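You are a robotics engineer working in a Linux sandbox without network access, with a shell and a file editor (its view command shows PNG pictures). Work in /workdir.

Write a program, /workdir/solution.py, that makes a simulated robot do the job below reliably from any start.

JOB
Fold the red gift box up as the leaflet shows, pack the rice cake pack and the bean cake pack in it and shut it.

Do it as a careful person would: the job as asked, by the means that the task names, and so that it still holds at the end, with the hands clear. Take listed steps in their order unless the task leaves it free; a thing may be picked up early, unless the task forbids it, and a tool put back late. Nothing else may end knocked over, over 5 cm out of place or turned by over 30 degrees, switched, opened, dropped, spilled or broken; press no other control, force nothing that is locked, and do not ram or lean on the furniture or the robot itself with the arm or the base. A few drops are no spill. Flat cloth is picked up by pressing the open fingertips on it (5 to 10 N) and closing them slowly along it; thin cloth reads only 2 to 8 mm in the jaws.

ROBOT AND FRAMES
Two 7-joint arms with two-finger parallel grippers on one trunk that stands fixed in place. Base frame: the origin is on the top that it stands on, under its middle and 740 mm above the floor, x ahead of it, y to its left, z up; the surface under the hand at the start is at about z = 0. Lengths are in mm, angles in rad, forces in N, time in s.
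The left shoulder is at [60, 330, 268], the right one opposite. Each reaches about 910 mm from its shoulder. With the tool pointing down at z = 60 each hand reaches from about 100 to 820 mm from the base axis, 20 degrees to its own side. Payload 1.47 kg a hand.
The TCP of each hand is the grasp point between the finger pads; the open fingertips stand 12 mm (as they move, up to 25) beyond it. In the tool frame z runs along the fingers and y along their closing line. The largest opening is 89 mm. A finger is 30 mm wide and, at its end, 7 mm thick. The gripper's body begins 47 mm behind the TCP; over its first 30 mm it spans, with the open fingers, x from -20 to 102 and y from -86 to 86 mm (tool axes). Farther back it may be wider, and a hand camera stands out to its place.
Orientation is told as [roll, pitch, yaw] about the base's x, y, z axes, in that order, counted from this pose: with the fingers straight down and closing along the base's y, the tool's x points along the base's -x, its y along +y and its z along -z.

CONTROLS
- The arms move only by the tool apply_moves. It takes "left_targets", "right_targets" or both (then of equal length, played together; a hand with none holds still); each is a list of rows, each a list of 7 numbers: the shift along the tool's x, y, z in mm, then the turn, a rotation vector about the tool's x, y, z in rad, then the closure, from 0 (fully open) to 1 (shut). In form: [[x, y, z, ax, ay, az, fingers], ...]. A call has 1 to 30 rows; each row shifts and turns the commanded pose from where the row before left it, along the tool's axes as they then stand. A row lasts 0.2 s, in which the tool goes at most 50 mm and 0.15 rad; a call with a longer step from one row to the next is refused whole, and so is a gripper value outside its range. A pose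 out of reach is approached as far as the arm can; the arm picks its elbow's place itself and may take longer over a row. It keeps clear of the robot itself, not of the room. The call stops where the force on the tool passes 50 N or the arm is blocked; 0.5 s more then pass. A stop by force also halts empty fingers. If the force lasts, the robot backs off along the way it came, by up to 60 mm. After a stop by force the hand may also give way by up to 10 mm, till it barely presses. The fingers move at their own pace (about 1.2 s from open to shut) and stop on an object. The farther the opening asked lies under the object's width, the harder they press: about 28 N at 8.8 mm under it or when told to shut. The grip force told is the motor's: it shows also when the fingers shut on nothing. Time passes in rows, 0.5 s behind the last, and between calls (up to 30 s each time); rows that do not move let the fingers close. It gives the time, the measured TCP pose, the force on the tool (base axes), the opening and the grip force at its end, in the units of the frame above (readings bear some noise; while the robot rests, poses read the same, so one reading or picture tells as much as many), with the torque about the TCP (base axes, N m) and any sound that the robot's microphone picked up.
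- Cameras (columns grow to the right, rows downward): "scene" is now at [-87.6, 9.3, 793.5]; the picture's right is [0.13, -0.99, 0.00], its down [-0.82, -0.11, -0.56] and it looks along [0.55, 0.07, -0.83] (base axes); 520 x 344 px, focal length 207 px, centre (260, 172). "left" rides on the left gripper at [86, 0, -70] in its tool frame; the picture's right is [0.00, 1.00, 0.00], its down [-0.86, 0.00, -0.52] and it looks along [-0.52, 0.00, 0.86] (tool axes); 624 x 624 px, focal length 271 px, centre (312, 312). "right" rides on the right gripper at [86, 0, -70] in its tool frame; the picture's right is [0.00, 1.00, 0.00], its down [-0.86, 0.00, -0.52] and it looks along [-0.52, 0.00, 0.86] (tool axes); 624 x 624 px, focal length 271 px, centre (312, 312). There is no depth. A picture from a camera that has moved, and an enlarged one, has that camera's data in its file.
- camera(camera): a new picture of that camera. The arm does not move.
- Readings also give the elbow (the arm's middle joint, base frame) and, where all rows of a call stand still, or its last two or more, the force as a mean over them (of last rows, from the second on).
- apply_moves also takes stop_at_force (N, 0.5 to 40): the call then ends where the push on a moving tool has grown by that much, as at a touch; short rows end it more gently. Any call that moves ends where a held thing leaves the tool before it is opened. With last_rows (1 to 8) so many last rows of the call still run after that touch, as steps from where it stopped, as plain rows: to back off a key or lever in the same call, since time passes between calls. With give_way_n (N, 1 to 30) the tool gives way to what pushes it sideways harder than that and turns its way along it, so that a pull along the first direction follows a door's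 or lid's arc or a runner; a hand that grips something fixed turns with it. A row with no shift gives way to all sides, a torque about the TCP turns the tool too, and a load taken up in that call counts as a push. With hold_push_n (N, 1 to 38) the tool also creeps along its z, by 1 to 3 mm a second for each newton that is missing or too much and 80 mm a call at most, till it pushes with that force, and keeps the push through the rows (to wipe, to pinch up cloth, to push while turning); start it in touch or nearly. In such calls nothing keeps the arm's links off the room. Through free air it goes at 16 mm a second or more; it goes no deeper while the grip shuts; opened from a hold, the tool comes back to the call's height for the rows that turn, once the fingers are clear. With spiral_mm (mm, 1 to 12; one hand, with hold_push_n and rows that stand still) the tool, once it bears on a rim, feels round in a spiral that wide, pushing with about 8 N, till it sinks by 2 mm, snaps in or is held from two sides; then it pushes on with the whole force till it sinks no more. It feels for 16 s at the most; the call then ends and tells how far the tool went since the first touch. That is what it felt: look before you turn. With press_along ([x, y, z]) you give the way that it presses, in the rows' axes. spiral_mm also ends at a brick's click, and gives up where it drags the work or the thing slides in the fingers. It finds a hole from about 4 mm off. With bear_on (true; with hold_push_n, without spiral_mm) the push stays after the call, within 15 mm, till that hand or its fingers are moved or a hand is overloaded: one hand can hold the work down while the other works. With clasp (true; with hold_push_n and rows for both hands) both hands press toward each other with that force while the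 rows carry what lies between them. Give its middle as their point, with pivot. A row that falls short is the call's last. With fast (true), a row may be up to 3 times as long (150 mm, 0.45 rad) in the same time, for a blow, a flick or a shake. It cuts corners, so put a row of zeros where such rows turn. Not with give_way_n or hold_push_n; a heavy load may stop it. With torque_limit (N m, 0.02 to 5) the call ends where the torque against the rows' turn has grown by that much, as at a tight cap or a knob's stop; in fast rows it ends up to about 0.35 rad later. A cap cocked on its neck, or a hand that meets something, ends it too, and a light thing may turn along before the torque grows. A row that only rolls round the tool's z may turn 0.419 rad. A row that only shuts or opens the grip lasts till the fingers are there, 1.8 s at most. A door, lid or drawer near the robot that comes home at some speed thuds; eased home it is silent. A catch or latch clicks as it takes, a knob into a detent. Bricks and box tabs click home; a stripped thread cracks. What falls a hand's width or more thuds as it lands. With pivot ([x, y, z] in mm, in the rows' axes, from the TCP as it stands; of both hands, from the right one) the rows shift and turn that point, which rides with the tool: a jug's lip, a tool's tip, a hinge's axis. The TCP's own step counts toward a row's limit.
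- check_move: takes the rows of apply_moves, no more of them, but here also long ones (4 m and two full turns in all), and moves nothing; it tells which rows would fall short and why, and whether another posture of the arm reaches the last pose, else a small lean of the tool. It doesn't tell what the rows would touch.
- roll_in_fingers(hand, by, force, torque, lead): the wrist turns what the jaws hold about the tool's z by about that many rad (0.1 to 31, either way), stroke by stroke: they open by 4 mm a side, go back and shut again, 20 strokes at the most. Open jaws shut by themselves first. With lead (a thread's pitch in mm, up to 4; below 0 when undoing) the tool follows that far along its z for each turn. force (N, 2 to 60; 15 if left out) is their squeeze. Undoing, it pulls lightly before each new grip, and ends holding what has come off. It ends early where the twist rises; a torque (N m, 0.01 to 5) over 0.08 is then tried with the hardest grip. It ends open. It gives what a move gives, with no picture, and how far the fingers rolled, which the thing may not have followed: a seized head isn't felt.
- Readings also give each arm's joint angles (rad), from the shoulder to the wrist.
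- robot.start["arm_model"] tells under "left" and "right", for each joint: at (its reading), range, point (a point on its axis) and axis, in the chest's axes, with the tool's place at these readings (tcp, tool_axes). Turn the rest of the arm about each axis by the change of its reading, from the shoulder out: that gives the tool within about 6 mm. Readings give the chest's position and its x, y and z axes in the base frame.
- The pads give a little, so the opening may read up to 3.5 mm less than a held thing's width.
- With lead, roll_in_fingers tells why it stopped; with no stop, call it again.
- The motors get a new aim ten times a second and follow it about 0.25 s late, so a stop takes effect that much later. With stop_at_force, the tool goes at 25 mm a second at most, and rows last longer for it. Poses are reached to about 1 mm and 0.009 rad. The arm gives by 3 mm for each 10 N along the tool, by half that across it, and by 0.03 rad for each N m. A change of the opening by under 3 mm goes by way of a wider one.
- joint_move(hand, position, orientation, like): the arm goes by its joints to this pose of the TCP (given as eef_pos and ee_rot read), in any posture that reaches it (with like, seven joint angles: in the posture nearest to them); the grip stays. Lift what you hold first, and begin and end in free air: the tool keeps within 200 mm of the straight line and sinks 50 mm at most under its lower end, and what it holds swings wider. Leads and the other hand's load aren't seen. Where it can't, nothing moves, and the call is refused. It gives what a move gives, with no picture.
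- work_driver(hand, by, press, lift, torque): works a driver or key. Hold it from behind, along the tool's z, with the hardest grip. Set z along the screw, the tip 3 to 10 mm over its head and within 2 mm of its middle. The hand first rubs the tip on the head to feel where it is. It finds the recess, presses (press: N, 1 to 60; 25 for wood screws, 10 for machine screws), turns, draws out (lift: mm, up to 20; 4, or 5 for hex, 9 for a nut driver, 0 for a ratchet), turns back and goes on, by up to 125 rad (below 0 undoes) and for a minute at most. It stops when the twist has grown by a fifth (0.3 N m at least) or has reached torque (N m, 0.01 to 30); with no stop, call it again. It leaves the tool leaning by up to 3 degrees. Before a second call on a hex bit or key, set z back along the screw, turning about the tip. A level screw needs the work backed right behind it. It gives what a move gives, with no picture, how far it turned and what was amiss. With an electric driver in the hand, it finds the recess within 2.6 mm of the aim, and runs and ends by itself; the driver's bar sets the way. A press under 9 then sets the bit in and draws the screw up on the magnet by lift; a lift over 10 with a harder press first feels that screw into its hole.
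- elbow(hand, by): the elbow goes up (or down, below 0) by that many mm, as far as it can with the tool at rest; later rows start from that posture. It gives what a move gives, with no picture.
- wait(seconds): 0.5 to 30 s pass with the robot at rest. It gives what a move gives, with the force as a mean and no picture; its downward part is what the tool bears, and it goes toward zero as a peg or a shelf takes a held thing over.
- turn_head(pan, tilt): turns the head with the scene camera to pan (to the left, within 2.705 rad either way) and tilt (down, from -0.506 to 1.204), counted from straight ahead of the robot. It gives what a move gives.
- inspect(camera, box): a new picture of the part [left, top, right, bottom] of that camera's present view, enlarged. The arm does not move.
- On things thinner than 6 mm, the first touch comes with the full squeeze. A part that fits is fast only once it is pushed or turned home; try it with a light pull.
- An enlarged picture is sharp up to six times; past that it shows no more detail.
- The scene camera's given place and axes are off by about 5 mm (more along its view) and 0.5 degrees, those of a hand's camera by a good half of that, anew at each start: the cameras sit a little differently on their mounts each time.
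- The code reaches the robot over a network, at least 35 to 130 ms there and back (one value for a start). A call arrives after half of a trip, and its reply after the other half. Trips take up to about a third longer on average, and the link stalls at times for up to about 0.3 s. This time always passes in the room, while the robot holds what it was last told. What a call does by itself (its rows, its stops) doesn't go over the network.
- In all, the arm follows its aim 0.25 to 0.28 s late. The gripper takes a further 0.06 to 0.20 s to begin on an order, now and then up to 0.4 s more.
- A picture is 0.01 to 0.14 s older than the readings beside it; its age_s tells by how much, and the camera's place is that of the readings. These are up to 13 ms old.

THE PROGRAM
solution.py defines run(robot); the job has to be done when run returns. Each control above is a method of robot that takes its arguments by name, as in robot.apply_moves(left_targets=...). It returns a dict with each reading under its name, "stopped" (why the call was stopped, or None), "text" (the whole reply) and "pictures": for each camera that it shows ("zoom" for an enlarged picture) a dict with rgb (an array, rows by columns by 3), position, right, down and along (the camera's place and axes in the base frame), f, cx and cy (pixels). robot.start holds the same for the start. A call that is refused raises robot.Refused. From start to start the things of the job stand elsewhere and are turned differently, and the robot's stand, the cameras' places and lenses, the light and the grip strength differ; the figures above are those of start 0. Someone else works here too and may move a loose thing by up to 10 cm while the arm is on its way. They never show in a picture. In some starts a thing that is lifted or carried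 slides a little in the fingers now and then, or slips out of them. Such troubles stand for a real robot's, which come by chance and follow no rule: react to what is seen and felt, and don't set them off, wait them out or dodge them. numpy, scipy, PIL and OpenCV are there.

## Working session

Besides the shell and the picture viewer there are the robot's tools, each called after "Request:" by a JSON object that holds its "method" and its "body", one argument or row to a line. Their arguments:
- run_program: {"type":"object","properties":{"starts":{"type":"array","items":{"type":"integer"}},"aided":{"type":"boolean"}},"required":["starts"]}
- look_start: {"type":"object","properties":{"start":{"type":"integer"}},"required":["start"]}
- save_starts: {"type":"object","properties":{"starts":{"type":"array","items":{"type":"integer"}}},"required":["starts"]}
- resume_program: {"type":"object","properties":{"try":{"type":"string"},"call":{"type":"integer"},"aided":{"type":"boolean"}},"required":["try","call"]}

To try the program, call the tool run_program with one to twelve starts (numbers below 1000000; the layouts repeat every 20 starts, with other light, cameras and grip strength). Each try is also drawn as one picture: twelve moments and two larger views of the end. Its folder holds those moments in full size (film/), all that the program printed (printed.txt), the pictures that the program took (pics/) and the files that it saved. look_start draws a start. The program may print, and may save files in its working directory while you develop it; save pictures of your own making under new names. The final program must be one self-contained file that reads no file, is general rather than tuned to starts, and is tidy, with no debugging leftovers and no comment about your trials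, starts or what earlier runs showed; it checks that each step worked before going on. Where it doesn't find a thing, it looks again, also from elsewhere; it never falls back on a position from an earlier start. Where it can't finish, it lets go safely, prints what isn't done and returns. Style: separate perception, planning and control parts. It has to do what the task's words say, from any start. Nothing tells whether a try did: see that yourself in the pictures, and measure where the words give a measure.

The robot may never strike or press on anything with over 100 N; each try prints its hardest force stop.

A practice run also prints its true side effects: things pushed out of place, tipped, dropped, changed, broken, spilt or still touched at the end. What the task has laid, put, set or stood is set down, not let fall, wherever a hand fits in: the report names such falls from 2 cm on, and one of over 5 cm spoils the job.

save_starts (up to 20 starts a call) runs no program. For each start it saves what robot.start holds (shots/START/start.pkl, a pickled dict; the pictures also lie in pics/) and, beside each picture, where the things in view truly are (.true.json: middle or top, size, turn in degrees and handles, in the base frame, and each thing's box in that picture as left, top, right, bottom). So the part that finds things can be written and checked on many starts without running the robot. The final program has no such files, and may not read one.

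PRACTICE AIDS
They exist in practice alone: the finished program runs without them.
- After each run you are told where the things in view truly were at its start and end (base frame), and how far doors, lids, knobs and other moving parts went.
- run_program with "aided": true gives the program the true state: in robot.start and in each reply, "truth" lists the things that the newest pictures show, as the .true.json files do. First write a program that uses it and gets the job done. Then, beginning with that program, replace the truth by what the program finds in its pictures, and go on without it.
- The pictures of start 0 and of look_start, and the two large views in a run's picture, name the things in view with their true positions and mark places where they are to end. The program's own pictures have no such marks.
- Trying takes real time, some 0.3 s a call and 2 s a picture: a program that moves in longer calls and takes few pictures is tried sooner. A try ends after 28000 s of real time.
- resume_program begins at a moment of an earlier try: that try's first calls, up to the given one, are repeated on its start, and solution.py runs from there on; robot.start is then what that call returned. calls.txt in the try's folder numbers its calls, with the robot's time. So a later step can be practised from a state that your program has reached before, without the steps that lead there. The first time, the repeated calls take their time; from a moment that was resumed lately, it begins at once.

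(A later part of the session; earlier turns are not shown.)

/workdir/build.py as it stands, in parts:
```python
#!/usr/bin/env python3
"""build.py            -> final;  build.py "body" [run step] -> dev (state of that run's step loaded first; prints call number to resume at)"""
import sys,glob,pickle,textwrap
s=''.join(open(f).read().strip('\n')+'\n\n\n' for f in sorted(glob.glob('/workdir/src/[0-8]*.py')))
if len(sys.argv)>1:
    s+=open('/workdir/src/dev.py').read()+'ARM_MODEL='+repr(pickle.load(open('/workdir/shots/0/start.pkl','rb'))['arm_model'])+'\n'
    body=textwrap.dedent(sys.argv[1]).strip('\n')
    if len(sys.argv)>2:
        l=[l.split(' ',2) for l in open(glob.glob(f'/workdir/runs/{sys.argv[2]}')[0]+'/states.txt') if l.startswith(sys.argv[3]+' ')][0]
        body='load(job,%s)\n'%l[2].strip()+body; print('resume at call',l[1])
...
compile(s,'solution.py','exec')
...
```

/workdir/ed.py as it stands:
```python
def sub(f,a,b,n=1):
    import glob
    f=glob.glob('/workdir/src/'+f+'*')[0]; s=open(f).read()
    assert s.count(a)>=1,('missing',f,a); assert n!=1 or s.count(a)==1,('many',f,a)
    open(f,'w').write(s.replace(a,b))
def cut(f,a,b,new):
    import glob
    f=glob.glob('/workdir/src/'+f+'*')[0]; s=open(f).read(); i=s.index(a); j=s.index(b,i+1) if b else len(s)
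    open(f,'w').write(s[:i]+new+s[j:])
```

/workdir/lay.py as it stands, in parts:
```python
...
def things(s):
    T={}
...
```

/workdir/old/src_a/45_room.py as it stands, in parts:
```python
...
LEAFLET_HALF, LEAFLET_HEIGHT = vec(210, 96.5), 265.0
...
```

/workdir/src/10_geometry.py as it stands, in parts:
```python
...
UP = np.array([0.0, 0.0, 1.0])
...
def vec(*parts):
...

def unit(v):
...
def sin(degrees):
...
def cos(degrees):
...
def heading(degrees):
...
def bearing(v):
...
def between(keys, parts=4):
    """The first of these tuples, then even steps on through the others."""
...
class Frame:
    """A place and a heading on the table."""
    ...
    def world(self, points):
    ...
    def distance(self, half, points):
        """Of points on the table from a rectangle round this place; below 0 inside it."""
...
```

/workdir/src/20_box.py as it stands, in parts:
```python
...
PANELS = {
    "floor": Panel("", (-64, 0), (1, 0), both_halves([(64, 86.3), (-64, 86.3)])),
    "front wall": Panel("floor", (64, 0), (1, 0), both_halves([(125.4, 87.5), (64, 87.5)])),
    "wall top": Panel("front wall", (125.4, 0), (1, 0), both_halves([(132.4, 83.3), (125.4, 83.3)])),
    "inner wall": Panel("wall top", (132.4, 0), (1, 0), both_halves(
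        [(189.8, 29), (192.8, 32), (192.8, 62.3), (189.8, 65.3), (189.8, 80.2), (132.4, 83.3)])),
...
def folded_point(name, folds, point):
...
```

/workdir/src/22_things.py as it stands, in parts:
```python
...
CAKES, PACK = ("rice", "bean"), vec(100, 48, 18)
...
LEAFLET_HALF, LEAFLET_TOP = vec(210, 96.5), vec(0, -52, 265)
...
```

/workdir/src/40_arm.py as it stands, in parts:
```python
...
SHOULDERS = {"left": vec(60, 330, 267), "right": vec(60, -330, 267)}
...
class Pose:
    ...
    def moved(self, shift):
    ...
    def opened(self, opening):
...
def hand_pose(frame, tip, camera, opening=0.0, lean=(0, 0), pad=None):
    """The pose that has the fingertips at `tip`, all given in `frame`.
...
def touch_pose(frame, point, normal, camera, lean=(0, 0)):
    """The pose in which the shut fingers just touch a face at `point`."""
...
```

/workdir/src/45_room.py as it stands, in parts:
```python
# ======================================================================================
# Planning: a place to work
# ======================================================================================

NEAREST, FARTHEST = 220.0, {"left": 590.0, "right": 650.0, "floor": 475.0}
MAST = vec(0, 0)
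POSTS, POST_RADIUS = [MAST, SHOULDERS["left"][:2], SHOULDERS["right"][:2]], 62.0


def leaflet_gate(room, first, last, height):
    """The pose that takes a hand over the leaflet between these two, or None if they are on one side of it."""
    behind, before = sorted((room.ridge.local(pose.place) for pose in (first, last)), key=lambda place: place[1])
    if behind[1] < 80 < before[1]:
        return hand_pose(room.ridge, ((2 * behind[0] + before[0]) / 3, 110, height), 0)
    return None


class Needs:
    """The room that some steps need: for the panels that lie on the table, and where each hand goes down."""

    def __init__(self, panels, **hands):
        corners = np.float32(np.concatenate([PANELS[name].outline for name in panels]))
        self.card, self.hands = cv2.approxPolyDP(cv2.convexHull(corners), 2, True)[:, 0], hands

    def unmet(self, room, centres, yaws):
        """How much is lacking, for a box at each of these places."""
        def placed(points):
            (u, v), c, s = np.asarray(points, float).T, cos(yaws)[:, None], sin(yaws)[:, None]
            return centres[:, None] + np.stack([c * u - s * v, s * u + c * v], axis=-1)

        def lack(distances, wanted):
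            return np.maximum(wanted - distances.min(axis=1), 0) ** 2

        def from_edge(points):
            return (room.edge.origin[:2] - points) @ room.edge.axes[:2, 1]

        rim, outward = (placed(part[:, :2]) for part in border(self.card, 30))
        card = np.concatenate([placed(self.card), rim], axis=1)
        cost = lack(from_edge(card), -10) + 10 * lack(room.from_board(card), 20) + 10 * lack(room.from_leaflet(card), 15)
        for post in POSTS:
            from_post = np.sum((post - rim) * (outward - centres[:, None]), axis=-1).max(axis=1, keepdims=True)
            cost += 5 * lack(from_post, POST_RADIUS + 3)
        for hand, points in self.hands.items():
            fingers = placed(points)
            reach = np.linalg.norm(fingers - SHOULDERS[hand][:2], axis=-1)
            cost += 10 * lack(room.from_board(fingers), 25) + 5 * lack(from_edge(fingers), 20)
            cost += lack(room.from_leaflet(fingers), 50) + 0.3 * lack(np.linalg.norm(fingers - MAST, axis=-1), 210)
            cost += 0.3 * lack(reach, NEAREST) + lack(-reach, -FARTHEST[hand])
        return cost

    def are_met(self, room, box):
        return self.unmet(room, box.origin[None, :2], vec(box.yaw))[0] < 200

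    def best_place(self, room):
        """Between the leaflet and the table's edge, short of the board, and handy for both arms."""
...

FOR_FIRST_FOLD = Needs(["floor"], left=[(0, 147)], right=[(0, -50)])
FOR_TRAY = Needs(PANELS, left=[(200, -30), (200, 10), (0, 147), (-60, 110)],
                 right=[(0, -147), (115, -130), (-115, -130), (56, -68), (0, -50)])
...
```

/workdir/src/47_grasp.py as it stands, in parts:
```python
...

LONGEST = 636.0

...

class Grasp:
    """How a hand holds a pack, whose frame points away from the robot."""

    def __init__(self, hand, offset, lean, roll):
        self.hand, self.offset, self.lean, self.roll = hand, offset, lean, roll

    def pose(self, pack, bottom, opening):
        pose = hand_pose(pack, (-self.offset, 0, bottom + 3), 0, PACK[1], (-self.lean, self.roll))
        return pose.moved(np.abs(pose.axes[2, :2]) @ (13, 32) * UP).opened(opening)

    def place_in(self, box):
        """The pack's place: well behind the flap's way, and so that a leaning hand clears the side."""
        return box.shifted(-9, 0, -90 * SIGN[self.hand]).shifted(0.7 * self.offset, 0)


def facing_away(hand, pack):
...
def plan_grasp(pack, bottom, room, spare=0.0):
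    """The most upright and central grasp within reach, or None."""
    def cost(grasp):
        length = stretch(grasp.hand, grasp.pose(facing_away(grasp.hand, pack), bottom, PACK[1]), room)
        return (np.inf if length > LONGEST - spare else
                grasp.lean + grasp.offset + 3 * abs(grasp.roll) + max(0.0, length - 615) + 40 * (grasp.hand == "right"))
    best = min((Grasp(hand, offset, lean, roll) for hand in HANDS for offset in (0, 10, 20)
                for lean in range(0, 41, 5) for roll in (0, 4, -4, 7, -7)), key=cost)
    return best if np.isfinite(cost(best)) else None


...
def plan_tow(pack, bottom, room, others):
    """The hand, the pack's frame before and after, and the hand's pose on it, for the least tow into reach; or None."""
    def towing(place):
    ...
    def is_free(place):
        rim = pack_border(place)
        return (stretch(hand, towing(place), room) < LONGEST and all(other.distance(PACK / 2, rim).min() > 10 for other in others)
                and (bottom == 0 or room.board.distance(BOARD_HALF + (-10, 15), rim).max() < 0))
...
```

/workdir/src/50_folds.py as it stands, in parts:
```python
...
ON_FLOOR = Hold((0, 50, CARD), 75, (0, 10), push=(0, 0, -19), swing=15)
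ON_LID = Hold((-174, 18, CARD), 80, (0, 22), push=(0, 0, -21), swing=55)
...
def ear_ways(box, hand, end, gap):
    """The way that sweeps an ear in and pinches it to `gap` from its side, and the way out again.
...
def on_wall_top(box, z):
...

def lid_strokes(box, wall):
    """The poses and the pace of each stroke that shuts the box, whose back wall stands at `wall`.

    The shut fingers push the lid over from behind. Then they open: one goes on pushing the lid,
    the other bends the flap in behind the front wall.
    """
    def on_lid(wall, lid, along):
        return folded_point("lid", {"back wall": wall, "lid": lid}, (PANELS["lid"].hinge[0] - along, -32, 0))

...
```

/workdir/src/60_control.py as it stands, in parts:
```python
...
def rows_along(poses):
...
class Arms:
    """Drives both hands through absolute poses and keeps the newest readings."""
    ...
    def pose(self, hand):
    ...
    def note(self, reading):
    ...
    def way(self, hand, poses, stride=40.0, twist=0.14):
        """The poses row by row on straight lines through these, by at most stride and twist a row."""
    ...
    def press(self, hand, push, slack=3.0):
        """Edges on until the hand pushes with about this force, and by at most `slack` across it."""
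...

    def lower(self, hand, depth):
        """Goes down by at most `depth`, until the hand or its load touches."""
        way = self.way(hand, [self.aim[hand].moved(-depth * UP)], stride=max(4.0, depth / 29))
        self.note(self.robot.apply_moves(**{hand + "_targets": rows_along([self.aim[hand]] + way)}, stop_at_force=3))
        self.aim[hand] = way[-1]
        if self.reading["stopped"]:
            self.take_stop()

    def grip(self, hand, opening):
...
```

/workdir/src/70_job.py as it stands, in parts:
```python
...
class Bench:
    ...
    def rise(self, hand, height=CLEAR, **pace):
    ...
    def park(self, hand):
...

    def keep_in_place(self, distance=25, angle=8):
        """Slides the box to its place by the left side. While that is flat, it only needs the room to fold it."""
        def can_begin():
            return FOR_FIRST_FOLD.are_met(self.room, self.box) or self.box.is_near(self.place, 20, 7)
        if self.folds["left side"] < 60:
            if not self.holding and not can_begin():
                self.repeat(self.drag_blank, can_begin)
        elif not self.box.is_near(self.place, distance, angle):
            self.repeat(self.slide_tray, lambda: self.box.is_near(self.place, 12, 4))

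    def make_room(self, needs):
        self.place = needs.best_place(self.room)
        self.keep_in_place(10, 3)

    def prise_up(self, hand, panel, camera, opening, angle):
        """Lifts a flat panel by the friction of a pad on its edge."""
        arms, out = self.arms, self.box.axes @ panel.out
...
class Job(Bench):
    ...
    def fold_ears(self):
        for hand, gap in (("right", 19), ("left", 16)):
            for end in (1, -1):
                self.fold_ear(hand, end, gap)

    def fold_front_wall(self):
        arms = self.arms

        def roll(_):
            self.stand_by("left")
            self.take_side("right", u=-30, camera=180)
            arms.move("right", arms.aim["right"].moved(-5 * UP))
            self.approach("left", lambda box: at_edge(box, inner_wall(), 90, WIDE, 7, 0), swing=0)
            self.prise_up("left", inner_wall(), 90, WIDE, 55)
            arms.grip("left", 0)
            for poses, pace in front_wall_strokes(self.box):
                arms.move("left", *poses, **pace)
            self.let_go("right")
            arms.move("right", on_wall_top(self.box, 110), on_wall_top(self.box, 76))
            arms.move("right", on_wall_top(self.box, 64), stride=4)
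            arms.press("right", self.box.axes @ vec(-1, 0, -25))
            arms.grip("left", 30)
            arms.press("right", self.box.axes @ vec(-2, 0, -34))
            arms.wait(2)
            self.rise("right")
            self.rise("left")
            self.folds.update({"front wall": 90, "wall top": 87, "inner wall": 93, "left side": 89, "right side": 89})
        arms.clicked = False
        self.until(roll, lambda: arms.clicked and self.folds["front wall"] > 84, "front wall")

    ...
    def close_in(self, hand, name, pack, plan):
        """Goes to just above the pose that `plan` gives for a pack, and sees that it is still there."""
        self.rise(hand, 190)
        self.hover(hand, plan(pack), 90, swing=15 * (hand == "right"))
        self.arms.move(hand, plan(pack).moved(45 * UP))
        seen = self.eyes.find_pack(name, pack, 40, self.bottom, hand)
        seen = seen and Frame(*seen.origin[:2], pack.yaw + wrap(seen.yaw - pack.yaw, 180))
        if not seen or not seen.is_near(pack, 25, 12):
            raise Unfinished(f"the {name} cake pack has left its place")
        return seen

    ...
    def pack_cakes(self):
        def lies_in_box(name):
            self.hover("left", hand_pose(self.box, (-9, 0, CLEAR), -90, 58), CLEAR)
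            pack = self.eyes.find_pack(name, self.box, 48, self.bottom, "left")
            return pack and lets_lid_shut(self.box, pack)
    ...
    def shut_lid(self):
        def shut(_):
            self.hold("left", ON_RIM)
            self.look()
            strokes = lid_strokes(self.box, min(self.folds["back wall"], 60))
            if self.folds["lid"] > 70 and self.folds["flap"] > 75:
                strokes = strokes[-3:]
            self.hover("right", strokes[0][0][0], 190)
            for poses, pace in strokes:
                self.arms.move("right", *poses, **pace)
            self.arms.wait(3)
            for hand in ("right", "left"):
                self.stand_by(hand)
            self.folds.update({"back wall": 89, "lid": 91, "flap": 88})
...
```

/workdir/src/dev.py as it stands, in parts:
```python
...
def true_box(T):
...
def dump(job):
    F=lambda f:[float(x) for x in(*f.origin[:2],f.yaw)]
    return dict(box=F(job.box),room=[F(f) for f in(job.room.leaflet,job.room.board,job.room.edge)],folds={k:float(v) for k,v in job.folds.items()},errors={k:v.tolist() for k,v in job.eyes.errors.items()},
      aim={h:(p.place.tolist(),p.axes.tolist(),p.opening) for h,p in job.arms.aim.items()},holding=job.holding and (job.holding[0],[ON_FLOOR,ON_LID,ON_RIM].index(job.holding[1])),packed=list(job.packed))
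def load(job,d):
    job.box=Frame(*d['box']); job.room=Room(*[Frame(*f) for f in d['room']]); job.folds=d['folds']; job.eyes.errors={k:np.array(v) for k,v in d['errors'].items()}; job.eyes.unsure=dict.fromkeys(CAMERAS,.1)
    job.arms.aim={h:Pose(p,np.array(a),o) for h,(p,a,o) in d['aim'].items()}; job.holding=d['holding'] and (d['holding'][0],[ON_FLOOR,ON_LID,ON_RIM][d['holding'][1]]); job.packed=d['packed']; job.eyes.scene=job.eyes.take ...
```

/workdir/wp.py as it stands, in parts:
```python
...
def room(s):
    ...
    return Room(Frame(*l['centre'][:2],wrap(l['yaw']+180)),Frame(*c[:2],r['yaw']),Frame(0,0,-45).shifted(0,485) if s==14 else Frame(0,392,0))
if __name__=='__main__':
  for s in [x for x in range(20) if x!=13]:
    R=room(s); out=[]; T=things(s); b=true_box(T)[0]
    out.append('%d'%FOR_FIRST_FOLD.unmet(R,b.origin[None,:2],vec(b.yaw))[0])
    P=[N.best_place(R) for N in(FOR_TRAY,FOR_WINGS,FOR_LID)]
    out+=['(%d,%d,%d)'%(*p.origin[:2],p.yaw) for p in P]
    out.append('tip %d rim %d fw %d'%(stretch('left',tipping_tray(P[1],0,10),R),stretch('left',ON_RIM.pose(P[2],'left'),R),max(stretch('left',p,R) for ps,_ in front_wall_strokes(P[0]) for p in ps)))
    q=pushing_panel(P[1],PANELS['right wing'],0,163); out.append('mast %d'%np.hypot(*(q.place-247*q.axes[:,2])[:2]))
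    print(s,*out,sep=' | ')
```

```bash
cd /workdir; awk '$1>=239 && $1<=262' runs/050_start20/log.txt | cut -c1-140 | grep -E "wt|iw|roll|LOOK"; for f in runs/050_start*/log.txt runs/049_start19/log.txt runs/048_start8/log.txt; do echo $f $(grep -m1 -B30 "let_go R" $f | grep "roll L" | tail -1 | cut -d' ' -f6-11| cut -c1-50) '|' $(grep "click" $f | cut -d' ' -f3,7,8,11-15| cut -c1-70); done
```

```text
239 296 press R 388,121,91 w0 F-3,-4,14 o0 e-1 c150u iw=119
241 298 press R 387,121,91 w0 F0,-4,19 o-1 e-1 c150u wt=61 box=319,184,2,y11,t1
245 301 press R 387,121,90 w0 F-1,-1,21 o0 e-1 c151u iw=118
247 303 press R 387,121,90 w0 F0,-1,26 o0 e-1 c151u wt=62 bw=0 box=319,185,2,y11,t0
248 304 roll L 368,249,60 w30 F0,1,0 o23 e0 sR=88 wt=70 iw=108
249 305 press R 387,121,89 w0 F0,-2,27 o0 e-1 c151u iw=107 bw=-1
255 312 roll R 387,121,89 w0 F0,0,33 o-1 e-1 c151u 
256 313 rise R 377,109,154 w0 F0,-2,0 o1 e-1 c158u feR=89 feL=89 wt=56 fw=88 iw=96 box=321,180,2,y8,t0
257 314 rise L 370,252,152 w30 F-1,0,0 o0 e-1 sR=87 sL=87 wt=46 fw=86 iw=86 bw=1 box=341,187,68,y12,t15
261 317 rise L 367,250,225 w30 F0,-1,0 o0 e-2 feR=87 feL=88 sR=80 sL=80 beR=87 wt=39 fw=52 iw=70 bw=0 box=329,179,2,y14,t0
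runs/050_start20/log.txt w10 F0,-4,0 o3 e0 wt=54 iw=122 |
runs/050_start21/log.txt |
runs/050_start22/log.txt w11 F0,-2,3 o8 e0 iw=122 wt=53 | press F-3,-4,22 o0 sL=89 iw=100 wt=80 sR=89 box=416,192,2,y0,t1
runs/050_start23/log.txt w13 F3,0,2 o6 e0 feR=90 sL=87 | press F-1,-2,23 o0 sR=89 sL=89 wt=80 iw=100 heard:
runs/050_start25/log.txt w10 F3,1,0 o6 e0 iw=118 wt=60 | press F-2,-3,22 o0 iw=100 wt=80 heard: click, click
runs/050_start26/log.txt w10 F2,-2,4 o7 e0 sL=88 wt=57 |
runs/050_start27/log.txt w10 F1,0,2 o9 e0 wt=56 iw=121 | press F0,-2,22 o0 wt=80 sL=89 iw=100 sR=89 box=364,209,2,y8,t0
runs/050_start30/log.txt w12 F1,1,2 o6 e0 sL=87 wt=53 | press F-1,-1,23 o0 wt=80 iw=100 heard: click, click
runs/050_start31/log.txt w10 F3,-1,2 o8 e0 fw=90 wt=59 | press F-1,-3,22 o0 wt=80 iw=100 box=341,177,2,y5,t0 heard: click,
runs/050_start34/log.txt w10 F-1,1,6 o6 e0 wt=66 iw=114 | press F-1,-2,20 o0 wt=80 heard: click, click
runs/050_start35/log.txt w11 F0,-1,4 o6 e0 wt=52 iw=123 | press F-2,-1,23 o0 wt=80 iw=101 heard: click, click
runs/050_start36/log.txt |
runs/049_start19/log.txt w10 F1,0,4 o10 e0 sL=88 wt=58 | press F-3,-4,22 o1 sL=89 bw=-1 sR=89 wt=80 iw=100
runs/048_start8/log.txt w11 F2,-1,2 o7 e0 fw=90 wt=54 | press F-2,-1,24 o0 wt=80 iw=100 box=406,168,2,y10,t1 heard: click,
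```

```bash
cd /workdir; awk '/STEP 6/,/STEP 7/' runs/050_start30/log.txt | grep -vE "hover|rise.* $" | cut -c1-220 | head -40; awk '/STEP 7/,/TROUBLE/' runs/050_start30/log.txt | tail -9 | cut -c1-250;  tail -22 runs/050_start34/log.txt | cut -c1-250
```

```text
STEP 6 416 packing the cakes
PACK rice None err -1,0,0 sure 0.87
PACK bean None err -6,-3,1 sure 0.50
PACK rice None err -0,0,0 sure 0.84
431 532 close_in L 777,119,84 w72 F0,0,-1 o0 e-2 
PACK rice left err -0,1,0 sure 0.84
433 535 carry_in L 777,121,36 w72 F0,0,-1 o0 e-2 
434 537 carry_in L 777,121,36 w48 F0,0,-1 o0 e-2 rice=783,121,17,y1,t0
435 538 rise L 776,120,109 w48 F0,0,-1 o0 e-1 rice=783,121,90,y1,t0
LOOK err 0.8,0.2,-0.3  share 0.70 
443 camera left rice=428,187,90,y-88,t0
PACK rice left err 0,2,0 sure 0.87
444 547 carry_in L 429,192,101 w48 F1,0,0 o0 e30 rice=429,186,82,y-88,t0
445 551 lower L 429,192,31 w48 F1,0,1 o0 e26 rice=429,185,12,y-88,t0 stopped in row 20 (left hand): the force on the tool changed by as much as was asked; the commanded pose now lies on the row's line, as far along as th
446 553 carry_in L 429,192,31 w58 F0,0,0 o0 e26 
LOOK err 1.4,0.5,-0.4  share 0.73 
PACK rice left err 1,3,0 sure 1.00
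PACK bean None err -6,-3,1 sure 0.50
461 568 close_in L 773,215,80 w72 F0,0,0 o0 e0 
PACK bean left err -11,1,0 sure 0.77
463 571 carry_in L 768,220,36 w72 F0,0,0 o-1 e0 
464 573 carry_in L 768,220,36 w48 F0,1,0 o0 e0 bean=781,220,17,y1,t0
465 575 rise L 766,220,110 w48 F0,1,-1 o0 e0 bean=779,220,91,y1,t0
LOOK err 1.0,0.6,-0.3  share 0.69 
473 camera left bean=430,179,90,y-87,t0
PACK bean left err 1,3,-1 sure 0.92
474 582 carry_in L 428,198,101 w48 F0,0,0 o0 e31 bean=429,185,82,y-87,t0
475 586 lower L 428,199,49 w48 F0,1,1 o0 e27 bean=429,185,30,y-87,t0 stopped in row 15 (left hand): the force on the tool changed by as much as was asked; the commanded pose now lies on the row's line, as far along as th
476 587 carry_in L 428,199,49 w58 F0,0,0 o0 e27 
LOOK err 1.2,0.4,-0.4  share 0.74 
PACK bean left err 1,6,-1 sure 1.00
STEP 7 482 shutting the lid
LOOK err 0.1,-0.7,-0.3  share 0.69 
546 682 hover R 174,134,213 w0 F0,0,0 o20 e0 c211u rice=405,184,12,y-86,t0
547 683 shut R 173,135,104 w0 F0,0,0 o18 e-2 c180f 
548 684 shut R 208,137,128 w0 F0,0,0 o19 e-1 c189f 
549 686 shut R 261,141,167 w0 F0,0,0 o17 e-1 c203u wL=94 rice=405,183,12,y-86,t0
550 687 shut R 319,147,185 w0 F0,0,-1 o17 e-1 c201u lid=51 bean=407,183,30,y-85,t0
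551 689 shut R 368,151,183 w0 F-4,-3,5 o19 e0 c197u beL=91 feR=91 lid=60 beR=90 box=412,187,3,y5,t1 rice=406,183,13,y-86,t1 bean=407,184,31,y-85,t1
552 690 shut R 388,156,188 w0 F0,0,1 o0 e1 c196u feR=90 wL=95 beR=91 fl=52 box=419,187,2,y8,t0 rice=412,184,12,y-82,t0 bean=415,183,30,y-82,t0 stops so far: 1, the hardest at 51 N stopped in row 6 (right hand): the force on the tool passed its limit 
TROUBLE a move was cut short: stopped in row 6 (right hand): the force on the tool passed its limit at 51 N (the readings are from after the stop); the commanded pose is now the measured one
PACK rice right err 0,2,-0 sure 0.78
449 557 carry_in R 737,-262,35 w72 F0,0,0 o0 e10 c63u  the right upper arm leant on something, up to 17 N
450 559 carry_in R 737,-262,35 w48 F0,0,0 o0 e10 c63u rice=737,-262,17,y-141,t0 the right upper arm leant on something, up to 16 N
451 561 rise R 737,-263,109 w48 F0,0,-1 o0 e10 c74u rice=737,-263,91,y-141,t0 the right upper arm leant on something, up to 16 N
452 563 hover R 561,-134,107 w48 F1,0,0 o0 e2 c105u rice=561,-134,89,y-140,t0
453 565 hover R 383,-6,107 w48 F0,0,0 o0 e0 c113u rice=384,-6,89,y-134,t0
454 inspect scene rice=383,-6,89,y-134,t0
LOOK err -0.2,1.5,0.4  share 0.69 
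PACK rice right err 0,0,1 sure 0.80
458 568 carry_in R 384,-4,99 w48 F0,1,-2 o0 e0 c113u rice=384,-4,81,y-134,t0
459 572 lower R 385,-4,30 w48 F1,-2,1 o-1 e0 c106u rice=385,-4,12,y-134,t0 stopped in row 20 (right hand): the force on the tool changed by as much as was asked; the commanded pose now lies on the row's line, as far along as the tool got
460 573 carry_in R 385,-4,30 w58 F0,0,0 o0 e0 c106u 
461 575 rise R 383,-5,151 w58 F-1,0,0 o0 e0 c115u 
LOOK err 0.0,1.5,0.4  share 0.73 
465 577 hover L 358,207,242 w0 F1,0,0 o0 e-6 
REFUSED joint_move it found no way there; nothing moved [371.29853729133, 100.99591866692259, 196.85018008038114]
466 579 hover L 379,109,201 w0 F10,20,5 o-5 e-3 
REFUSED joint_move it found no way there; nothing moved [378.12445908529594, 47.92964068443166, 173.91291630204202]
467 580 hover L 393,82,189 w0 F15,36,11 o-10 e-1  left hand out of reach, approached as far as the arm can: row 3 (row 3: the arm would meet the other arm; short by 20.0 mm and 0.105 rad)
TROUBLE a pose is out of reach
FAILED a pose is out of reach
468 582 rise R 370,-32,143 w58 F-15,-34,-14 o13 e0 c116u 
```

```bash
cd /workdir; for s in 30 22 35; do grep "LOOK.*flap" runs/050_start$s/log.txt | head -1; awk '/STEP 7/,/TROUBLE|LOOK.*flap/' runs/050_start$s/log.txt | grep -vE "hover|rise" | sed -E 's/(rice|bean)=[^ ]*//g' | cut -c1-130 | tail -$([ $s = 30 ] && echo 62 || echo 17) | awk '!/press/ || /box/'; done; grep -c REFUSED runs/050*/log.txt | tr '\n' ' '; grep -l leant runs/0[45]*/log.txt
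```

```text
LOOK err -0.5,-1.6,-0.1 flap 51/50 share 0.60 
STEP 7 482 shutting the lid
LOOK err 0.3,0.1,-0.3  share 0.69 
494 606 hold L 517,245,91 w0 F0,0,0 o0 e43 
495 607 hold L 519,244,80 w0 F-1,0,5 o0 e43 
LOOK err 0.5,0.2,-0.3  share 0.66 
505 618 shut R 182,143,77 w0 F0,-1,0 o20 e-2 c170f 
506 619 shut R 223,145,119 w0 F-1,0,0 o19 e-2 c187f bw=41
507 621 shut R 283,149,166 w0 F0,0,0 o20 e-1 c200u bw=64 lid=2 
508 622 shut R 343,152,185 w0 F0,0,0 o20 e-1 c197u beL=89 lid=5 beR=89
509 624 shut R 392,155,179 w0 F-1,0,0 o19 e0 c192u bw=90 lid=22 beR=90
510 626 shut R 430,156,155 w0 F-1,-1,1 o20 e4 c183u lid=44
511 627 shut R 436,156,147 w0 F-1,0,2 o19 e6 c181u lid=49
512 628 shut R 436,156,148 w78 F-1,0,1 o19 e6 c181u lid=42
513 630 shut R 455,156,131 w69 F1,-1,1 o19 e0 c165u wt=87 lid=52 fl=73
514 632 shut R 454,157,127 w55 F0,2,1 o0 e-1 c156u lid=63 beR=89 fl=82 wR=93 box=432,189,2,y3,t0   stopped in row 5 (right hand): 
515 633 shut L 518,244,76 w0 F2,1,13 o2 e43 fl=79 box=431,188,2,y3,t0  
516 635 shut R 458,156,122 w49 F1,1,1 o0 e-3 c148u lid=67 fl=83 box=428,189,2,y3,t0   stopped in row 5 (right hand): the held thin
517 636 shut L 515,244,70 w0 F0,0,0 o1 e43 lid=70 fl=75 box=422,189,2,y2,t0  
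518 638 shut R 465,157,106 w54 F0,1,2 o1 e-5 c123u lid=74 fl=68 box=417,188,2,y3,t0  
519 640 shut R 470,158,94 w56 F0,0,0 o1 e-7 c99u lid=79 fl=60 box=413,187,2,y5,t0  
520 642 shut R 477,158,102 w86 F-1,0,0 o0 e1 c155u lid=80 beR=90 fl=52 box=412,187,2,y5,t0
521 644 shut R 476,158,97 w85 F-1,0,1 o0 e1 c155u lid=84 fl=44 
522 645 shut R 480,158,90 w86 F-1,1,5 o0 e0 c149u lid=85 fl=36 box=413,187,2,y5,t0
523 646 shut R 481,158,86 w86 F-3,-1,9 o0 e-1 c145u fl=35
524 650 shut R 481,159,86 w86 F-3,-2,9 o0 e-1 c145u fl=34
LOOK err 0.3,-0.4,-0.3 back wall 48/90 lid 50/49 flap 50/51 share 0.72 
LOOK err -2.2,-1.0,0.4 flap 50/50 share 0.52 
506 598 shut R 289,151,165 w0 F0,0,0 o21 e0 c170u bw=63 lid=2
507 600 shut R 351,151,184 w0 F-1,0,0 o19 e0 c168u beL=89 lid=5 beR=89 
508 601 shut R 400,150,180 w0 F-1,-1,0 o20 e3 c164u beL=90 lid=22 beR=90  
509 603 shut R 437,151,155 w0 F0,0,1 o21 e8 c156u lid=44  
510 605 shut R 443,151,148 w0 F-2,0,-1 o20 e11 c154u lid=49 box=446,183,2,y0,t0
511 607 shut R 444,151,149 w78 F0,0,2 o20 e11 c154u iw=92 lid=41 fl=49
512 609 shut R 462,151,132 w69 F0,0,1 o19 e4 c141u lid=52 fl=74
513 611 shut R 461,151,126 w55 F1,0,2 o20 e2 c133u lid=61 beR=89 fl=93
514 612 shut R 466,151,118 w49 F2,0,2 o19 e0 c122u wL=94 lid=65 fl=104 wR=94
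515 615 shut R 473,151,106 w51 F2,1,2 o20 e0 c107u lid=71 fl=105
516 617 shut R 478,151,95 w54 F2,1,1 o20 e-2 c89u lid=76 fl=100 wR=93
517 618 shut R 484,152,103 w86 F0,1,2 o18 e6 c131u lid=79 fl=96 
518 619 shut R 485,151,98 w86 F0,-1,2 o19 e6 c131u lid=83 fl=94
519 620 shut R 487,152,88 w86 F0,-1,1 o19 e5 c126u lid=89 fl=91
520 621 shut R 489,152,82 w86 F0,0,1 o20 e4 c122u lid=92 beR=90 fl=88
521 625 shut R 489,152,82 w86 F1,0,2 o19 e4 c122u 
LOOK err -0.8,0.0,-0.3 back wall 89/88 lid 91/92 flap 88/88 share 0.86 
LOOK err -0.6,-0.3,0.1 flap 51/51 share 0.56 
514 615 shut R 297,150,167 w0 F-1,0,0 o19 e-1 c203u beL=88 bw=64 lid=3
515 617 shut R 357,150,186 w0 F-1,0,0 o18 e-1 c200u beL=89 bw=84 lid=5 
516 618 shut R 407,148,181 w0 F-1,1,0 o18 e1 c196u bw=90 feR=91 beR=90 lid=22 fl=50 box=453,179,2,y-1,t1  
517 620 shut R 443,146,156 w0 F0,0,1 o18 e5 c185f feR=90 lid=44 box=453,178,2,y-1,t0  
518 621 shut R 450,147,148 w0 F-2,0,1 o18 e7 c179f lid=49
519 623 shut R 450,146,148 w77 F0,1,2 o17 e7 c179f lid=43
520 625 shut R 468,146,131 w68 F1,1,2 o18 e0 c174u lid=53 fl=72
521 627 shut R 469,146,127 w54 F2,0,2 o17 e-2 c166u beR=89 lid=62 fl=91 
522 629 shut R 473,146,118 w50 F3,1,1 o18 e-4 c154u wL=94 lid=66 fl=104
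523 631 shut R 480,146,105 w51 F3,1,2 o17 e-5 c134u lid=72 wR=93 fl=103 box=452,178,2,y-1,t0
524 633 shut R 485,145,96 w55 F1,0,2 o17 e-7 c110u lid=76 fl=99
525 635 shut R 490,146,103 w85 F0,0,2 o17 e2 c163u lid=79 fl=96
526 636 shut R 491,146,98 w85 F1,1,2 o17 e2 c163u lid=84 fl=94
527 637 shut R 493,145,89 w85 F0,0,2 o18 e1 c158u lid=88 fl=91
528 638 shut R 495,146,82 w85 F1,0,2 o17 e0 c154u beR=90 lid=92 fl=88
529 641 shut R 495,146,81 w85 F0,0,2 o16 e0 c154u 
LOOK err 0.3,0.5,-0.5 back wall 89/88 lid 91/92 flap 88/88 share 0.81 
runs/050_start20/log.txt:0 runs/050_start21/log.txt:0 runs/050_start22/log.txt:0 runs/050_start23/log.txt:0 runs/050_start25/log.txt:0 runs/050_start26/log.txt:0 runs/050_start27/log.txt:0 runs/050_start30/log.txt:0 runs/050_start31/log.txt:0 runs/050_start34/log.txt:2 runs/050_start35/log.txt:0 runs/050_start36/log.txt:0 runs/050_start25/log.txt
runs/050_start34/log.txt
```

```bash
cd /workdir; grep -B2 -E "leant|leaflet=" runs/050_start25/log.txt | tail -n +4| sed -E 's/(rice|bean)=[^ ]*//g' | cut -c1-170 | head -14; for f in runs/050*/log.txt; do echo -n "${f:14:2}: "; for k in u f w; do echo -n $(awk '$1>12' $f | grep -oE " c[0-9]+$k" | tr -d ' c' | sort -n | head -1)' '; done; done; echo; grep -E "leaflet=" runs/050_start30/log.txt | tail -n +2 | cut -c1-150; grep -E " c([0-9]|[0-8][0-9])[ufw]" runs/050_start{22,23,27,31}/log.txt | awk '{split($1,a,":"); if(a[2]>12) print substr($1,15,2),a[2],$3,$5,$9,$10}' | head -20
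```

```text
511 611 shut R 438,181,118 w49 F2,1,2 o18 e-6 c84u lid=66 wL=94 fl=104
512 613 shut R 444,182,106 w51 F2,1,2 o18 e-8 c69u wR=93 lid=71 fl=103
513 616 shut R 450,184,96 w54 F2,2,2 o17 e-10 c46u lid=76 fl=98  the right upper arm leant on something, up to 41 N hardest press of base, trunk or arm so far: 41 N
20: 136u 89f 131w 21: 130u 91f 129w 22: 89u 104f 129w 23: 104u 94f 129w 25: 46u  130w 26: 107u 94f 131w 27: 88u 95f 130w 30: 99u 95f 130w 31: 123u 87f 128w 34: 63u 110f 110w 35: 110u 85f 127w 36: 144u 89f 132w 
73 90 take_side L 398,256,51 w3 F0,1,0 o0 e14 sL=90 box=384,171,2,y-11,t0 leaflet=360,-84,133,y-180,t0
22 516 shut 478,151,95 e-2 c89u
27 514 shut 468,163,104 e-7 c88u
31 130 sweep_in 235,44,41 e0 c87f
```

```bash
cd /workdir; grep -n "bear_on" -r exp old --include=*.py | cut -c1-260 | head -5; grep -rh -i "bear" runs/0[0-2]*/printed.txt runs/0[0-3]*/log.txt 2>/dev/null | cut -c1-400 | head -4; grep -h "left the tool" runs/050*/log.txt | awk '{print $3}' | sort | uniq -c;  grep -m1 "left the tool" runs/050_start30/log.txt | cut -c60-
```

```text
exp/e6.py:11:    c.path({'right':[(c.cmd['right'][0],Rr,1)]*3},hold_push_n=22,bear_on=True,press_along=list(Rr.T@V(0,0,-1))); print(c.r['time'],c.r['right_eef_pos'],c.F('right'))
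     17 roll
      4 shut
      2 sweep_in
54 sR=91 iw=69 box=422,210,2,y0,t0 stopped in row 7 (left hand): the held thing left the tool; the commanded pose is now the measured one
```

```bash
cd /workdir; export OMP_NUM_THREADS=1 OPENBLAS_NUM_THREADS=1
cat > e1.py <<'E'
from ed import *
import os
# reach helpers go to the arm part
cut('47','LONGEST = 636.0','class Grasp','')
cut('45','NEAREST, FARTHEST','def leaflet_gate','''LONGEST, UPPER_ARM, FOREARM = 636.0, 297.7, 351.2
OVER_RIDGE = 82.0


def to_wrist(hand, place, fingers):
    """The line from the shoulder to the wrist, for one or many places of the TCP and directions of the fingers."""
    back = SHOULDERS[hand] - place + 247 * fingers
    return 76 * unit(back - np.sum(back * fingers, axis=-1, keepdims=True) * fingers) - back


def stretch(hand, pose):
    return np.linalg.norm(to_wrist(hand, pose.place, pose.axes[:, 2]))


def within_reach(hand, pose):
    """A pose in free air, drawn level towards the shoulder if it is too far away."""
    arm = to_wrist(hand, pose.place, pose.axes[:, 2])
    return pose.moved(-max(0.0, np.hypot(*arm[:2]) - np.sqrt(LONGEST ** 2 - arm[2] ** 2)) * heading(bearing(arm)))


def over_ridge(hand, place, fingers, room):
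    """How far the middle line of the arm, with its elbow up, stays from the leaflet's top edge."""
    arm = to_wrist(hand, place, fingers)
    length, line = np.linalg.norm(arm, axis=-1, keepdims=True), unit(arm)
    along = np.minimum((UPPER_ARM ** 2 + length ** 2 - FOREARM ** 2) / (2 * length), UPPER_ARM)
    elbow = along * line + np.sqrt(UPPER_ARM ** 2 - along ** 2) * unit(UP - line[..., 2:] * line)
    points = SHOULDERS[hand] + np.array(between([0 * arm, elbow, arm], 12))
    return np.hypot(room.ridge.distance(LEAFLET_HALF * (1, 0), points), points[..., 2] - LEAFLET_TOP[2]).min(axis=0)


def can_reach(hand, pose, room, spare=0.0):
    return (stretch(hand, pose) < LONGEST - spare
            and over_ridge(hand, pose.place, pose.axes[:, 2], room) > OVER_RIDGE + spare / 3)


''')
s=open('src/45_room.py').read(); i=s.index('class Needs')
head='# '+'='*86+'\n'
open('src/55_place.py','w').write(head+'# Planning: a place to work\n'+head+'''
NEAREST, FARTHEST = 220.0, {"left": 590.0, "right": 650.0, "floor": 475.0}
MAST = vec(0, 0)
POSTS, POST_RADIUS = [MAST, SHOULDERS["left"][:2], SHOULDERS["right"][:2]], 62.0


'''+s[i:])
os.remove('src/45_room.py'); open('src/45_reach.py','w').write(s[:i].replace('a place to work','reach'))
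cut('47','        length = stretch(grasp','    best = min(','''        pose = grasp.pose(facing_away(grasp.hand, pack), bottom, PACK[1])
        if not can_reach(grasp.hand, pose, room, spare):
            return np.inf
        strain = max(0.0, stretch(grasp.hand, pose) - 615)
        return grasp.lean + grasp.offset + 3 * abs(grasp.roll) + strain + 40 * (grasp.hand == "right")
''')
sub('47','stretch(hand, towing(place), room) < LONGEST','can_reach(hand, towing(place), room)')
cut('55','class Needs','    def unmet','''class Needs:
    """The room that a step needs.

    panels: those that lie on the table. left, right: where each hand goes down.
    outermost: gives the right hand's pose in which its arm comes lowest over the leaflet.
    """

    def __init__(self, panels, left, right, outermost):
        corners = np.float32(np.concatenate([PANELS[name].outline for name in panels]))
        self.card = cv2.approxPolyDP(cv2.convexHull(corners), 2, True)[:, 0]
        self.hands, self.outermost = {"left": left, "right": right}, outermost(Frame(0, 0, 0))

''')
sub('55','''        return cost

''','''        ends = self.outermost.place, self.outermost.tip()
        place, tip = (np.c_[placed([end[:2]])[:, 0], np.full(len(yaws), end[2])] for end in ends)
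        return cost + 3 * lack(over_ridge("right", place, unit(tip - place), room)[:, None], OVER_RIDGE + 12)

''')
cut('55','FOR_FIRST_FOLD =',None,'''LID_PART = ["floor", "lid", "flap", "left wing", "right wing"]
FOR_LEFT_SIDE = Needs(["floor"], [(0, 147)], [(0, -50)], lambda box: ON_FLOOR.pose(box, "right"))
FOR_RIGHT_SIDE = Needs([name for name in PANELS if "left" not in name] + ["left wing"], [(0, 130)],
                       [(0, -147), (115, -130), (-115, -130)], lambda box: ear_ways(box, "right", 1, 19)[0][3])
FOR_LEFT_EARS = Needs(LID_PART + ["inner wall"], [(115, 130), (-115, 125), (-75, 105), (-20, 100)], [(0, -50)],
                      lambda box: ON_FLOOR.pose(box, "right"))
FOR_FRONT_WALL = Needs(LID_PART + ["inner wall"], [(200, -30), (200, 10), (0, 110)], [(-30, -120), (56, -68)],
                       lambda box: on_wall_top(box, 64))
FOR_WINGS = Needs(LID_PART, [(-203, 134), (-203, 60)], [(-203, -134), (-296, -20), (-203, -40)],
                  lambda box: ON_LID.pose(box, "right"))
FOR_LID = Needs(["floor", "lid"], [(-260, -32), (90, 50)], [(45, -32), (-240, -32)],
                lambda box: straddling_lid(box, *LID_GUIDES[-1]))
''')
cut('50','def lid_strokes',None,'''LID_GUIDES = [(48, 40), (50, 80), (52, 104), (55, 119), (63, 119), (68, 115), (73, 110)]


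def on_lid(wall, lid, along):
    return folded_point("lid", {"back wall": wall, "lid": lid}, (PANELS["lid"].hinge[0] - along, -32, 0))


def straddling_lid(box, lid, flap):
    """One finger on the lid and the other on the flap, when they are folded by these angles."""
    folds = {"back wall": 90, "lid": lid, "flap": flap}
    rear = on_lid(90, lid, 66)
    chord = folded_point("flap", folds, (PANELS["flap"].hinge[0] - 33, -32, 0)) - rear
    return hand_pose(box, rear, 90, np.linalg.norm(chord), (-bearing(chord[::2]), 0), pad=-U)


def pushing_lid(box, wall, lid, along, lean, camera):
    """The shut fingers behind the lid: with their tips on it, or with their side on its edge while it leans back."""
    if wall + lid + lean > 95:
        point, normal = on_lid(wall, lid, along), -vec(sin(wall + lid), 0, cos(wall + lid))
    else:
        point = on_lid(wall, lid, PANELS["lid"].length) + 18 * vec(sin(lean), 0, -cos(lean))
        normal = -vec(cos(lean), 0, sin(lean))
    return touch_pose(box, point, normal, camera, (-lean, 0))


def lid_strokes(box, wall, lid):
    """The poses and the pace of each stroke that shuts the box, whose back wall and lid stand at these angles.

    The shut fingers push the lid over from behind, near its crease if that is bent already. Then they
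    open: one goes on pushing the lid, the other bends the flap in behind the front wall.
    """
    if lid < 20:
        raising = [(wall - 13, 0, 100, 15), (max(wall, 45), 0, 100, 15), (70, 2, 100, 15), (88, 6, 100, 20)]
    else:
        raising = [(wall - 13, lid, 20, 20), (70, lid, 20, 20), (90, lid, 20, 20), (90, lid, 60, 25)]
    keys = [(*key, 180) for key in raising] + [(90, max(lid, 30), 100, 30, 150), (90, 50, 102, 40, 90)]
    pushes = [pushing_lid(box, *key) for key in between(keys)]
    return [
        ([pushes[0].moved(box.axes @ (-15 * U))], {}),
        *[(pushes[first:first + 4], {}) for first in range(0, len(pushes), 4)],
        ([pushes[-1].opened(78)], {}),
        ([straddling_lid(box, *key) for key in between(LID_GUIDES)], {}),
        ([straddling_lid(box, *key) for key in [(74, 80), (75, 40), (77, 0)]], {"stride": 6}),
        *[([straddling_lid(box, angle, -15)], {"stride": 4}) for angle in (82, 87, 91)],
    ]
''')
sub('70','FOR_FIRST_FOLD','FOR_LEFT_SIDE')
sub('70','FOR_TRAY','FOR_RIGHT_SIDE')
sub('70','''        for hand, gap in (("right", 19), ("left", 16)):
''','''        for hand, needs, gap in (("right", FOR_RIGHT_SIDE, 19), ("left", FOR_LEFT_EARS, 16)):
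            self.make_room(needs)
''')
sub('70','''        arms.clicked = False
''','''        self.make_room(FOR_FRONT_WALL)
        arms.clicked = False
''')
sub('70','''            arms.press("right", self.box.axes @ vec(-1, 0, -25))
''','''            for force in (25, 31, 37, 42):
                if not arms.clicked:
                    arms.press("right", self.box.axes @ vec(-1, 0, -force))
''')
sub('70','''            self.rise("right")
            self.rise("left")
''','''            self.rise("left")
            self.rise("right")
''')
sub('70','''        self.place = needs.best_place(self.room)
        self.keep_in_place(10, 3)''','''        self.place = needs.best_place(self.room)
        if needs.are_met(self.room, self.box, 30):
            self.keep_in_place(20, 6)
        else:
            self.keep_in_place(8, 3)''')
sub('70','''            self.keep_in_place(10, 3)
            self.crease''','''            self.make_room(FOR_RIGHT_SIDE)
            self.crease''')
sub('70','distance=25, angle=8','distance=30, angle=10')
sub('70','are_met(self.room, self.box) or','are_met(self.room, self.box, 200) or')
sub('55','''    def are_met(self, room, box):
        return self.unmet(room, box.origin[None, :2], vec(box.yaw))[0] < 200''','''    def are_met(self, room, box, slack):
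        return self.unmet(room, box.origin[None, :2], vec(box.yaw))[0] < slack''')
sub('70','swing=15 * (hand == "right")','swing=0')
sub('70','''        def lies_in_box(name):
''','''        def lies_in_box(name):
            self.park("right")
''')
sub('70','min(self.folds["back wall"], 60))','min(self.folds["back wall"], 60), min(self.folds["lid"], 50))')
sub('60','''    def lower(''','''    def bear(self, hand, push):
        """Has the hand keep up this push until it is moved again."""
        aim = self.aim[hand]
        self.note(self.robot.apply_moves(**{hand + "_targets": rows_along([aim] * 3)}, hold_push_n=float(np.linalg.norm(push)),
                                         press_along=(unit(push) @ aim.axes).tolist(), bear_on=True))

    def lower(''')
E
python3 e1.py
python3 - <<'E'
s=open('/workdir/wp.py').read(); s=s[:s.index("if __name__")]+'''if __name__=='__main__':
  for s in [x for x in range(20) if x!=13]:
    R=room(s); out=[]; T=things(s); b=true_box(T)[0]; un=lambda N,b:N.unmet(R,b.origin[None,:2],vec(b.yaw))[0]
    out.append('%d'%un(FOR_LEFT_SIDE,b)); t=time.time()
    NS=FOR_RIGHT_SIDE,FOR_LEFT_EARS,FOR_FRONT_WALL,FOR_WINGS,FOR_LID
    P=[N.best_place(R) for N in NS]; t=time.time()-t
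    out+=['%d,%d,%d:%d'%(*p.origin[:2],p.yaw,un(N,p)) for p,N in zip(P,NS)]
    q=straddling_lid(P[4],73,110); out.append('ear %d c%d'%(np.linalg.norm((P[1].world((-60,110,0))-SHOULDERS['left'])[:2]),over_ridge('right',q.place,q.axes[:,2],R)))
    K=[Frame(*T[n+' cake pack']['centre'][:2],T[n+' cake pack']['yaw']) for n in CAKES]; g=[plan_grasp(k,8,R) for k in K]
    print(s,*out,*['%s%d,%d,%d'%(x.hand[0],x.offset,x.lean,x.roll) if x else 'tow' if plan_tow(k,8,R,[]) else None for x,k in zip(g,K)],sep='|')
  print(t)
  q=straddling_lid(Frame(408,207,13),73,110); print(over_ridge('right',q.place,q.axes[:,2],room(5)))
  print(len(Arms.way(type('a',(),{'aim':{'right':lid_strokes(P[4],40,0)[-6][0][0]}}),'right',lid_strokes(P[4],40,0)[-5][0])))
'''
open('/workdir/wp.py','w').write(s)
E
python3 wp.py
```

```text
0|72|324,187,13:14|343,152,-5:393|331,158,4:8|468,196,-5:0|432,177,1:0|ear 241 c100|l0,0,0|l0,0,0
1|0|319,216,21:17|351,141,-6:190|315,191,15:9|452,206,-3:167|411,196,6:6|ear 253 c94|l0,0,0|l0,0,0
2|0|414,189,1:0|414,183,1:0|414,183,1:0|486,184,1:0|432,177,1:0|ear 295 c100|l0,10,0|l0,15,0
3|0|370,179,-2:0|369,155,-5:65|352,167,-2:0|478,169,-2:0|442,170,-2:0|ear 266 c105|l0,15,0|l0,0,0
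4|0|370,195,3:0|376,177,-6:27|364,183,0:0|484,189,0:0|442,183,0:3|ear 270 c97|l0,0,0|l0,0,0
5|119|316,201,18:4|378,224,6:296|376,211,15:0|502,251,12:5|410,152,-3:65|ear 247 c90|l0,0,0|l0,0,0
6|26|444,159,-8:0|443,153,-8:0|408,158,-8:0|461,151,-8:0|455,151,-8:0|ear 344 c123|l0,35,0|l0,20,0
7|0|380,228,8:0|404,217,5:2|398,217,5:0|471,207,-4:1|423,194,5:0|ear 275 c94|l0,0,0|l0,10,0
8|0|399,174,7:0|406,169,7:0|400,168,7:0|495,180,7:0|419,158,-2:1|ear 279 c95|tow|tow
9|0|401,204,5:0|402,198,5:2|390,197,5:0|491,206,5:1|415,187,5:1|ear 274 c94|l0,0,0|l0,0,0
10|0|418,212,0:0|418,206,0:0|418,206,0:0|484,206,0:0|436,188,3:0|ear 298 c98|l0,15,0|l0,10,0
11|23|342,175,3:7|324,117,-15:207|342,175,3:7|454,157,-9:5|448,152,-6:0|ear 251 c118|l0,0,0|l0,0,0
12|0|418,190,0:0|418,184,0:0|418,184,0:0|484,184,0:0|442,178,0:0|ear 300 c99|l0,10,0|l0,10,0
14|0|393,-7,-47:0|377,1,-47:0|331,49,-47:0|415,12,-53:0|389,-11,-44:0|ear 413 c112|r0,20,0|r20,35,0
15|0|433,204,-4:0|432,198,-4:0|420,199,-4:0|474,195,-4:0|461,178,-4:3|ear 321 c107|l0,35,0|l0,15,0
16|0|334,181,7:220|332,121,-11:251|327,157,1:97|466,176,-5:11|442,183,1:0|ear 250 c95|l0,0,0|l0,0,0
17|0|352,180,2:0|366,142,-13:8|343,157,-4:0|465,160,-7:0|452,155,-7:1|ear 280 c125|l0,0,0|l0,0,0
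18|0|381,200,2:0|398,219,2:0|381,200,2:0|489,198,2:0|435,184,2:0|ear 274 c95|l0,0,0|l0,0,0
19|3057|393,227,7:0|411,223,7:0|393,221,7:0|495,233,7:1|408,199,7:10|ear 278 c94|l0,20,0|l0,20,0
2.109281301498413
46.260068635922046
26
```

```bash
cd /workdir; export OMP_NUM_THREADS=1 OPENBLAS_NUM_THREADS=1
python3 - <<'E'
from ed import *
sub('55','(-115, 125), (-75, 105), (-20, 100)','(-75, 110)')
sub('dev',"return dict(box=F(job.box),","return dict(box=F(job.box),place=F(job.place),")
sub('dev',"job.box=Frame(*d['box']);","job.box=Frame(*d['box']); job.place=Frame(*d.get('place',d['box']));")
E
python3 wp.py | grep -E "^(0|1|5|11|16)\|"; ./build.py "steps(7)" 050_start30 7
```

```text
0|72|324,187,13:14|337,146,-2:0|331,158,4:8|468,196,-5:0|432,177,1:0|ear 232 c100|l0,0,0|l0,0,0
1|0|319,216,21:17|337,152,0:21|315,191,15:9|452,206,-3:167|411,196,6:6|ear 228 c94|l0,0,0|l0,0,0
5|119|316,201,18:4|376,211,15:1|376,211,15:0|502,251,12:5|410,152,-3:65|ear 231 c90|l0,0,0|l0,0,0
11|23|342,175,3:7|325,128,-9:0|342,175,3:7|454,157,-9:5|448,152,-6:0|ear 238 c118|l0,0,0|l0,0,0
16|0|334,181,7:220|333,151,-2:15|327,157,1:97|466,176,-5:11|442,183,1:0|ear 227 c95|l0,0,0|l0,0,0
resume at call 482
```

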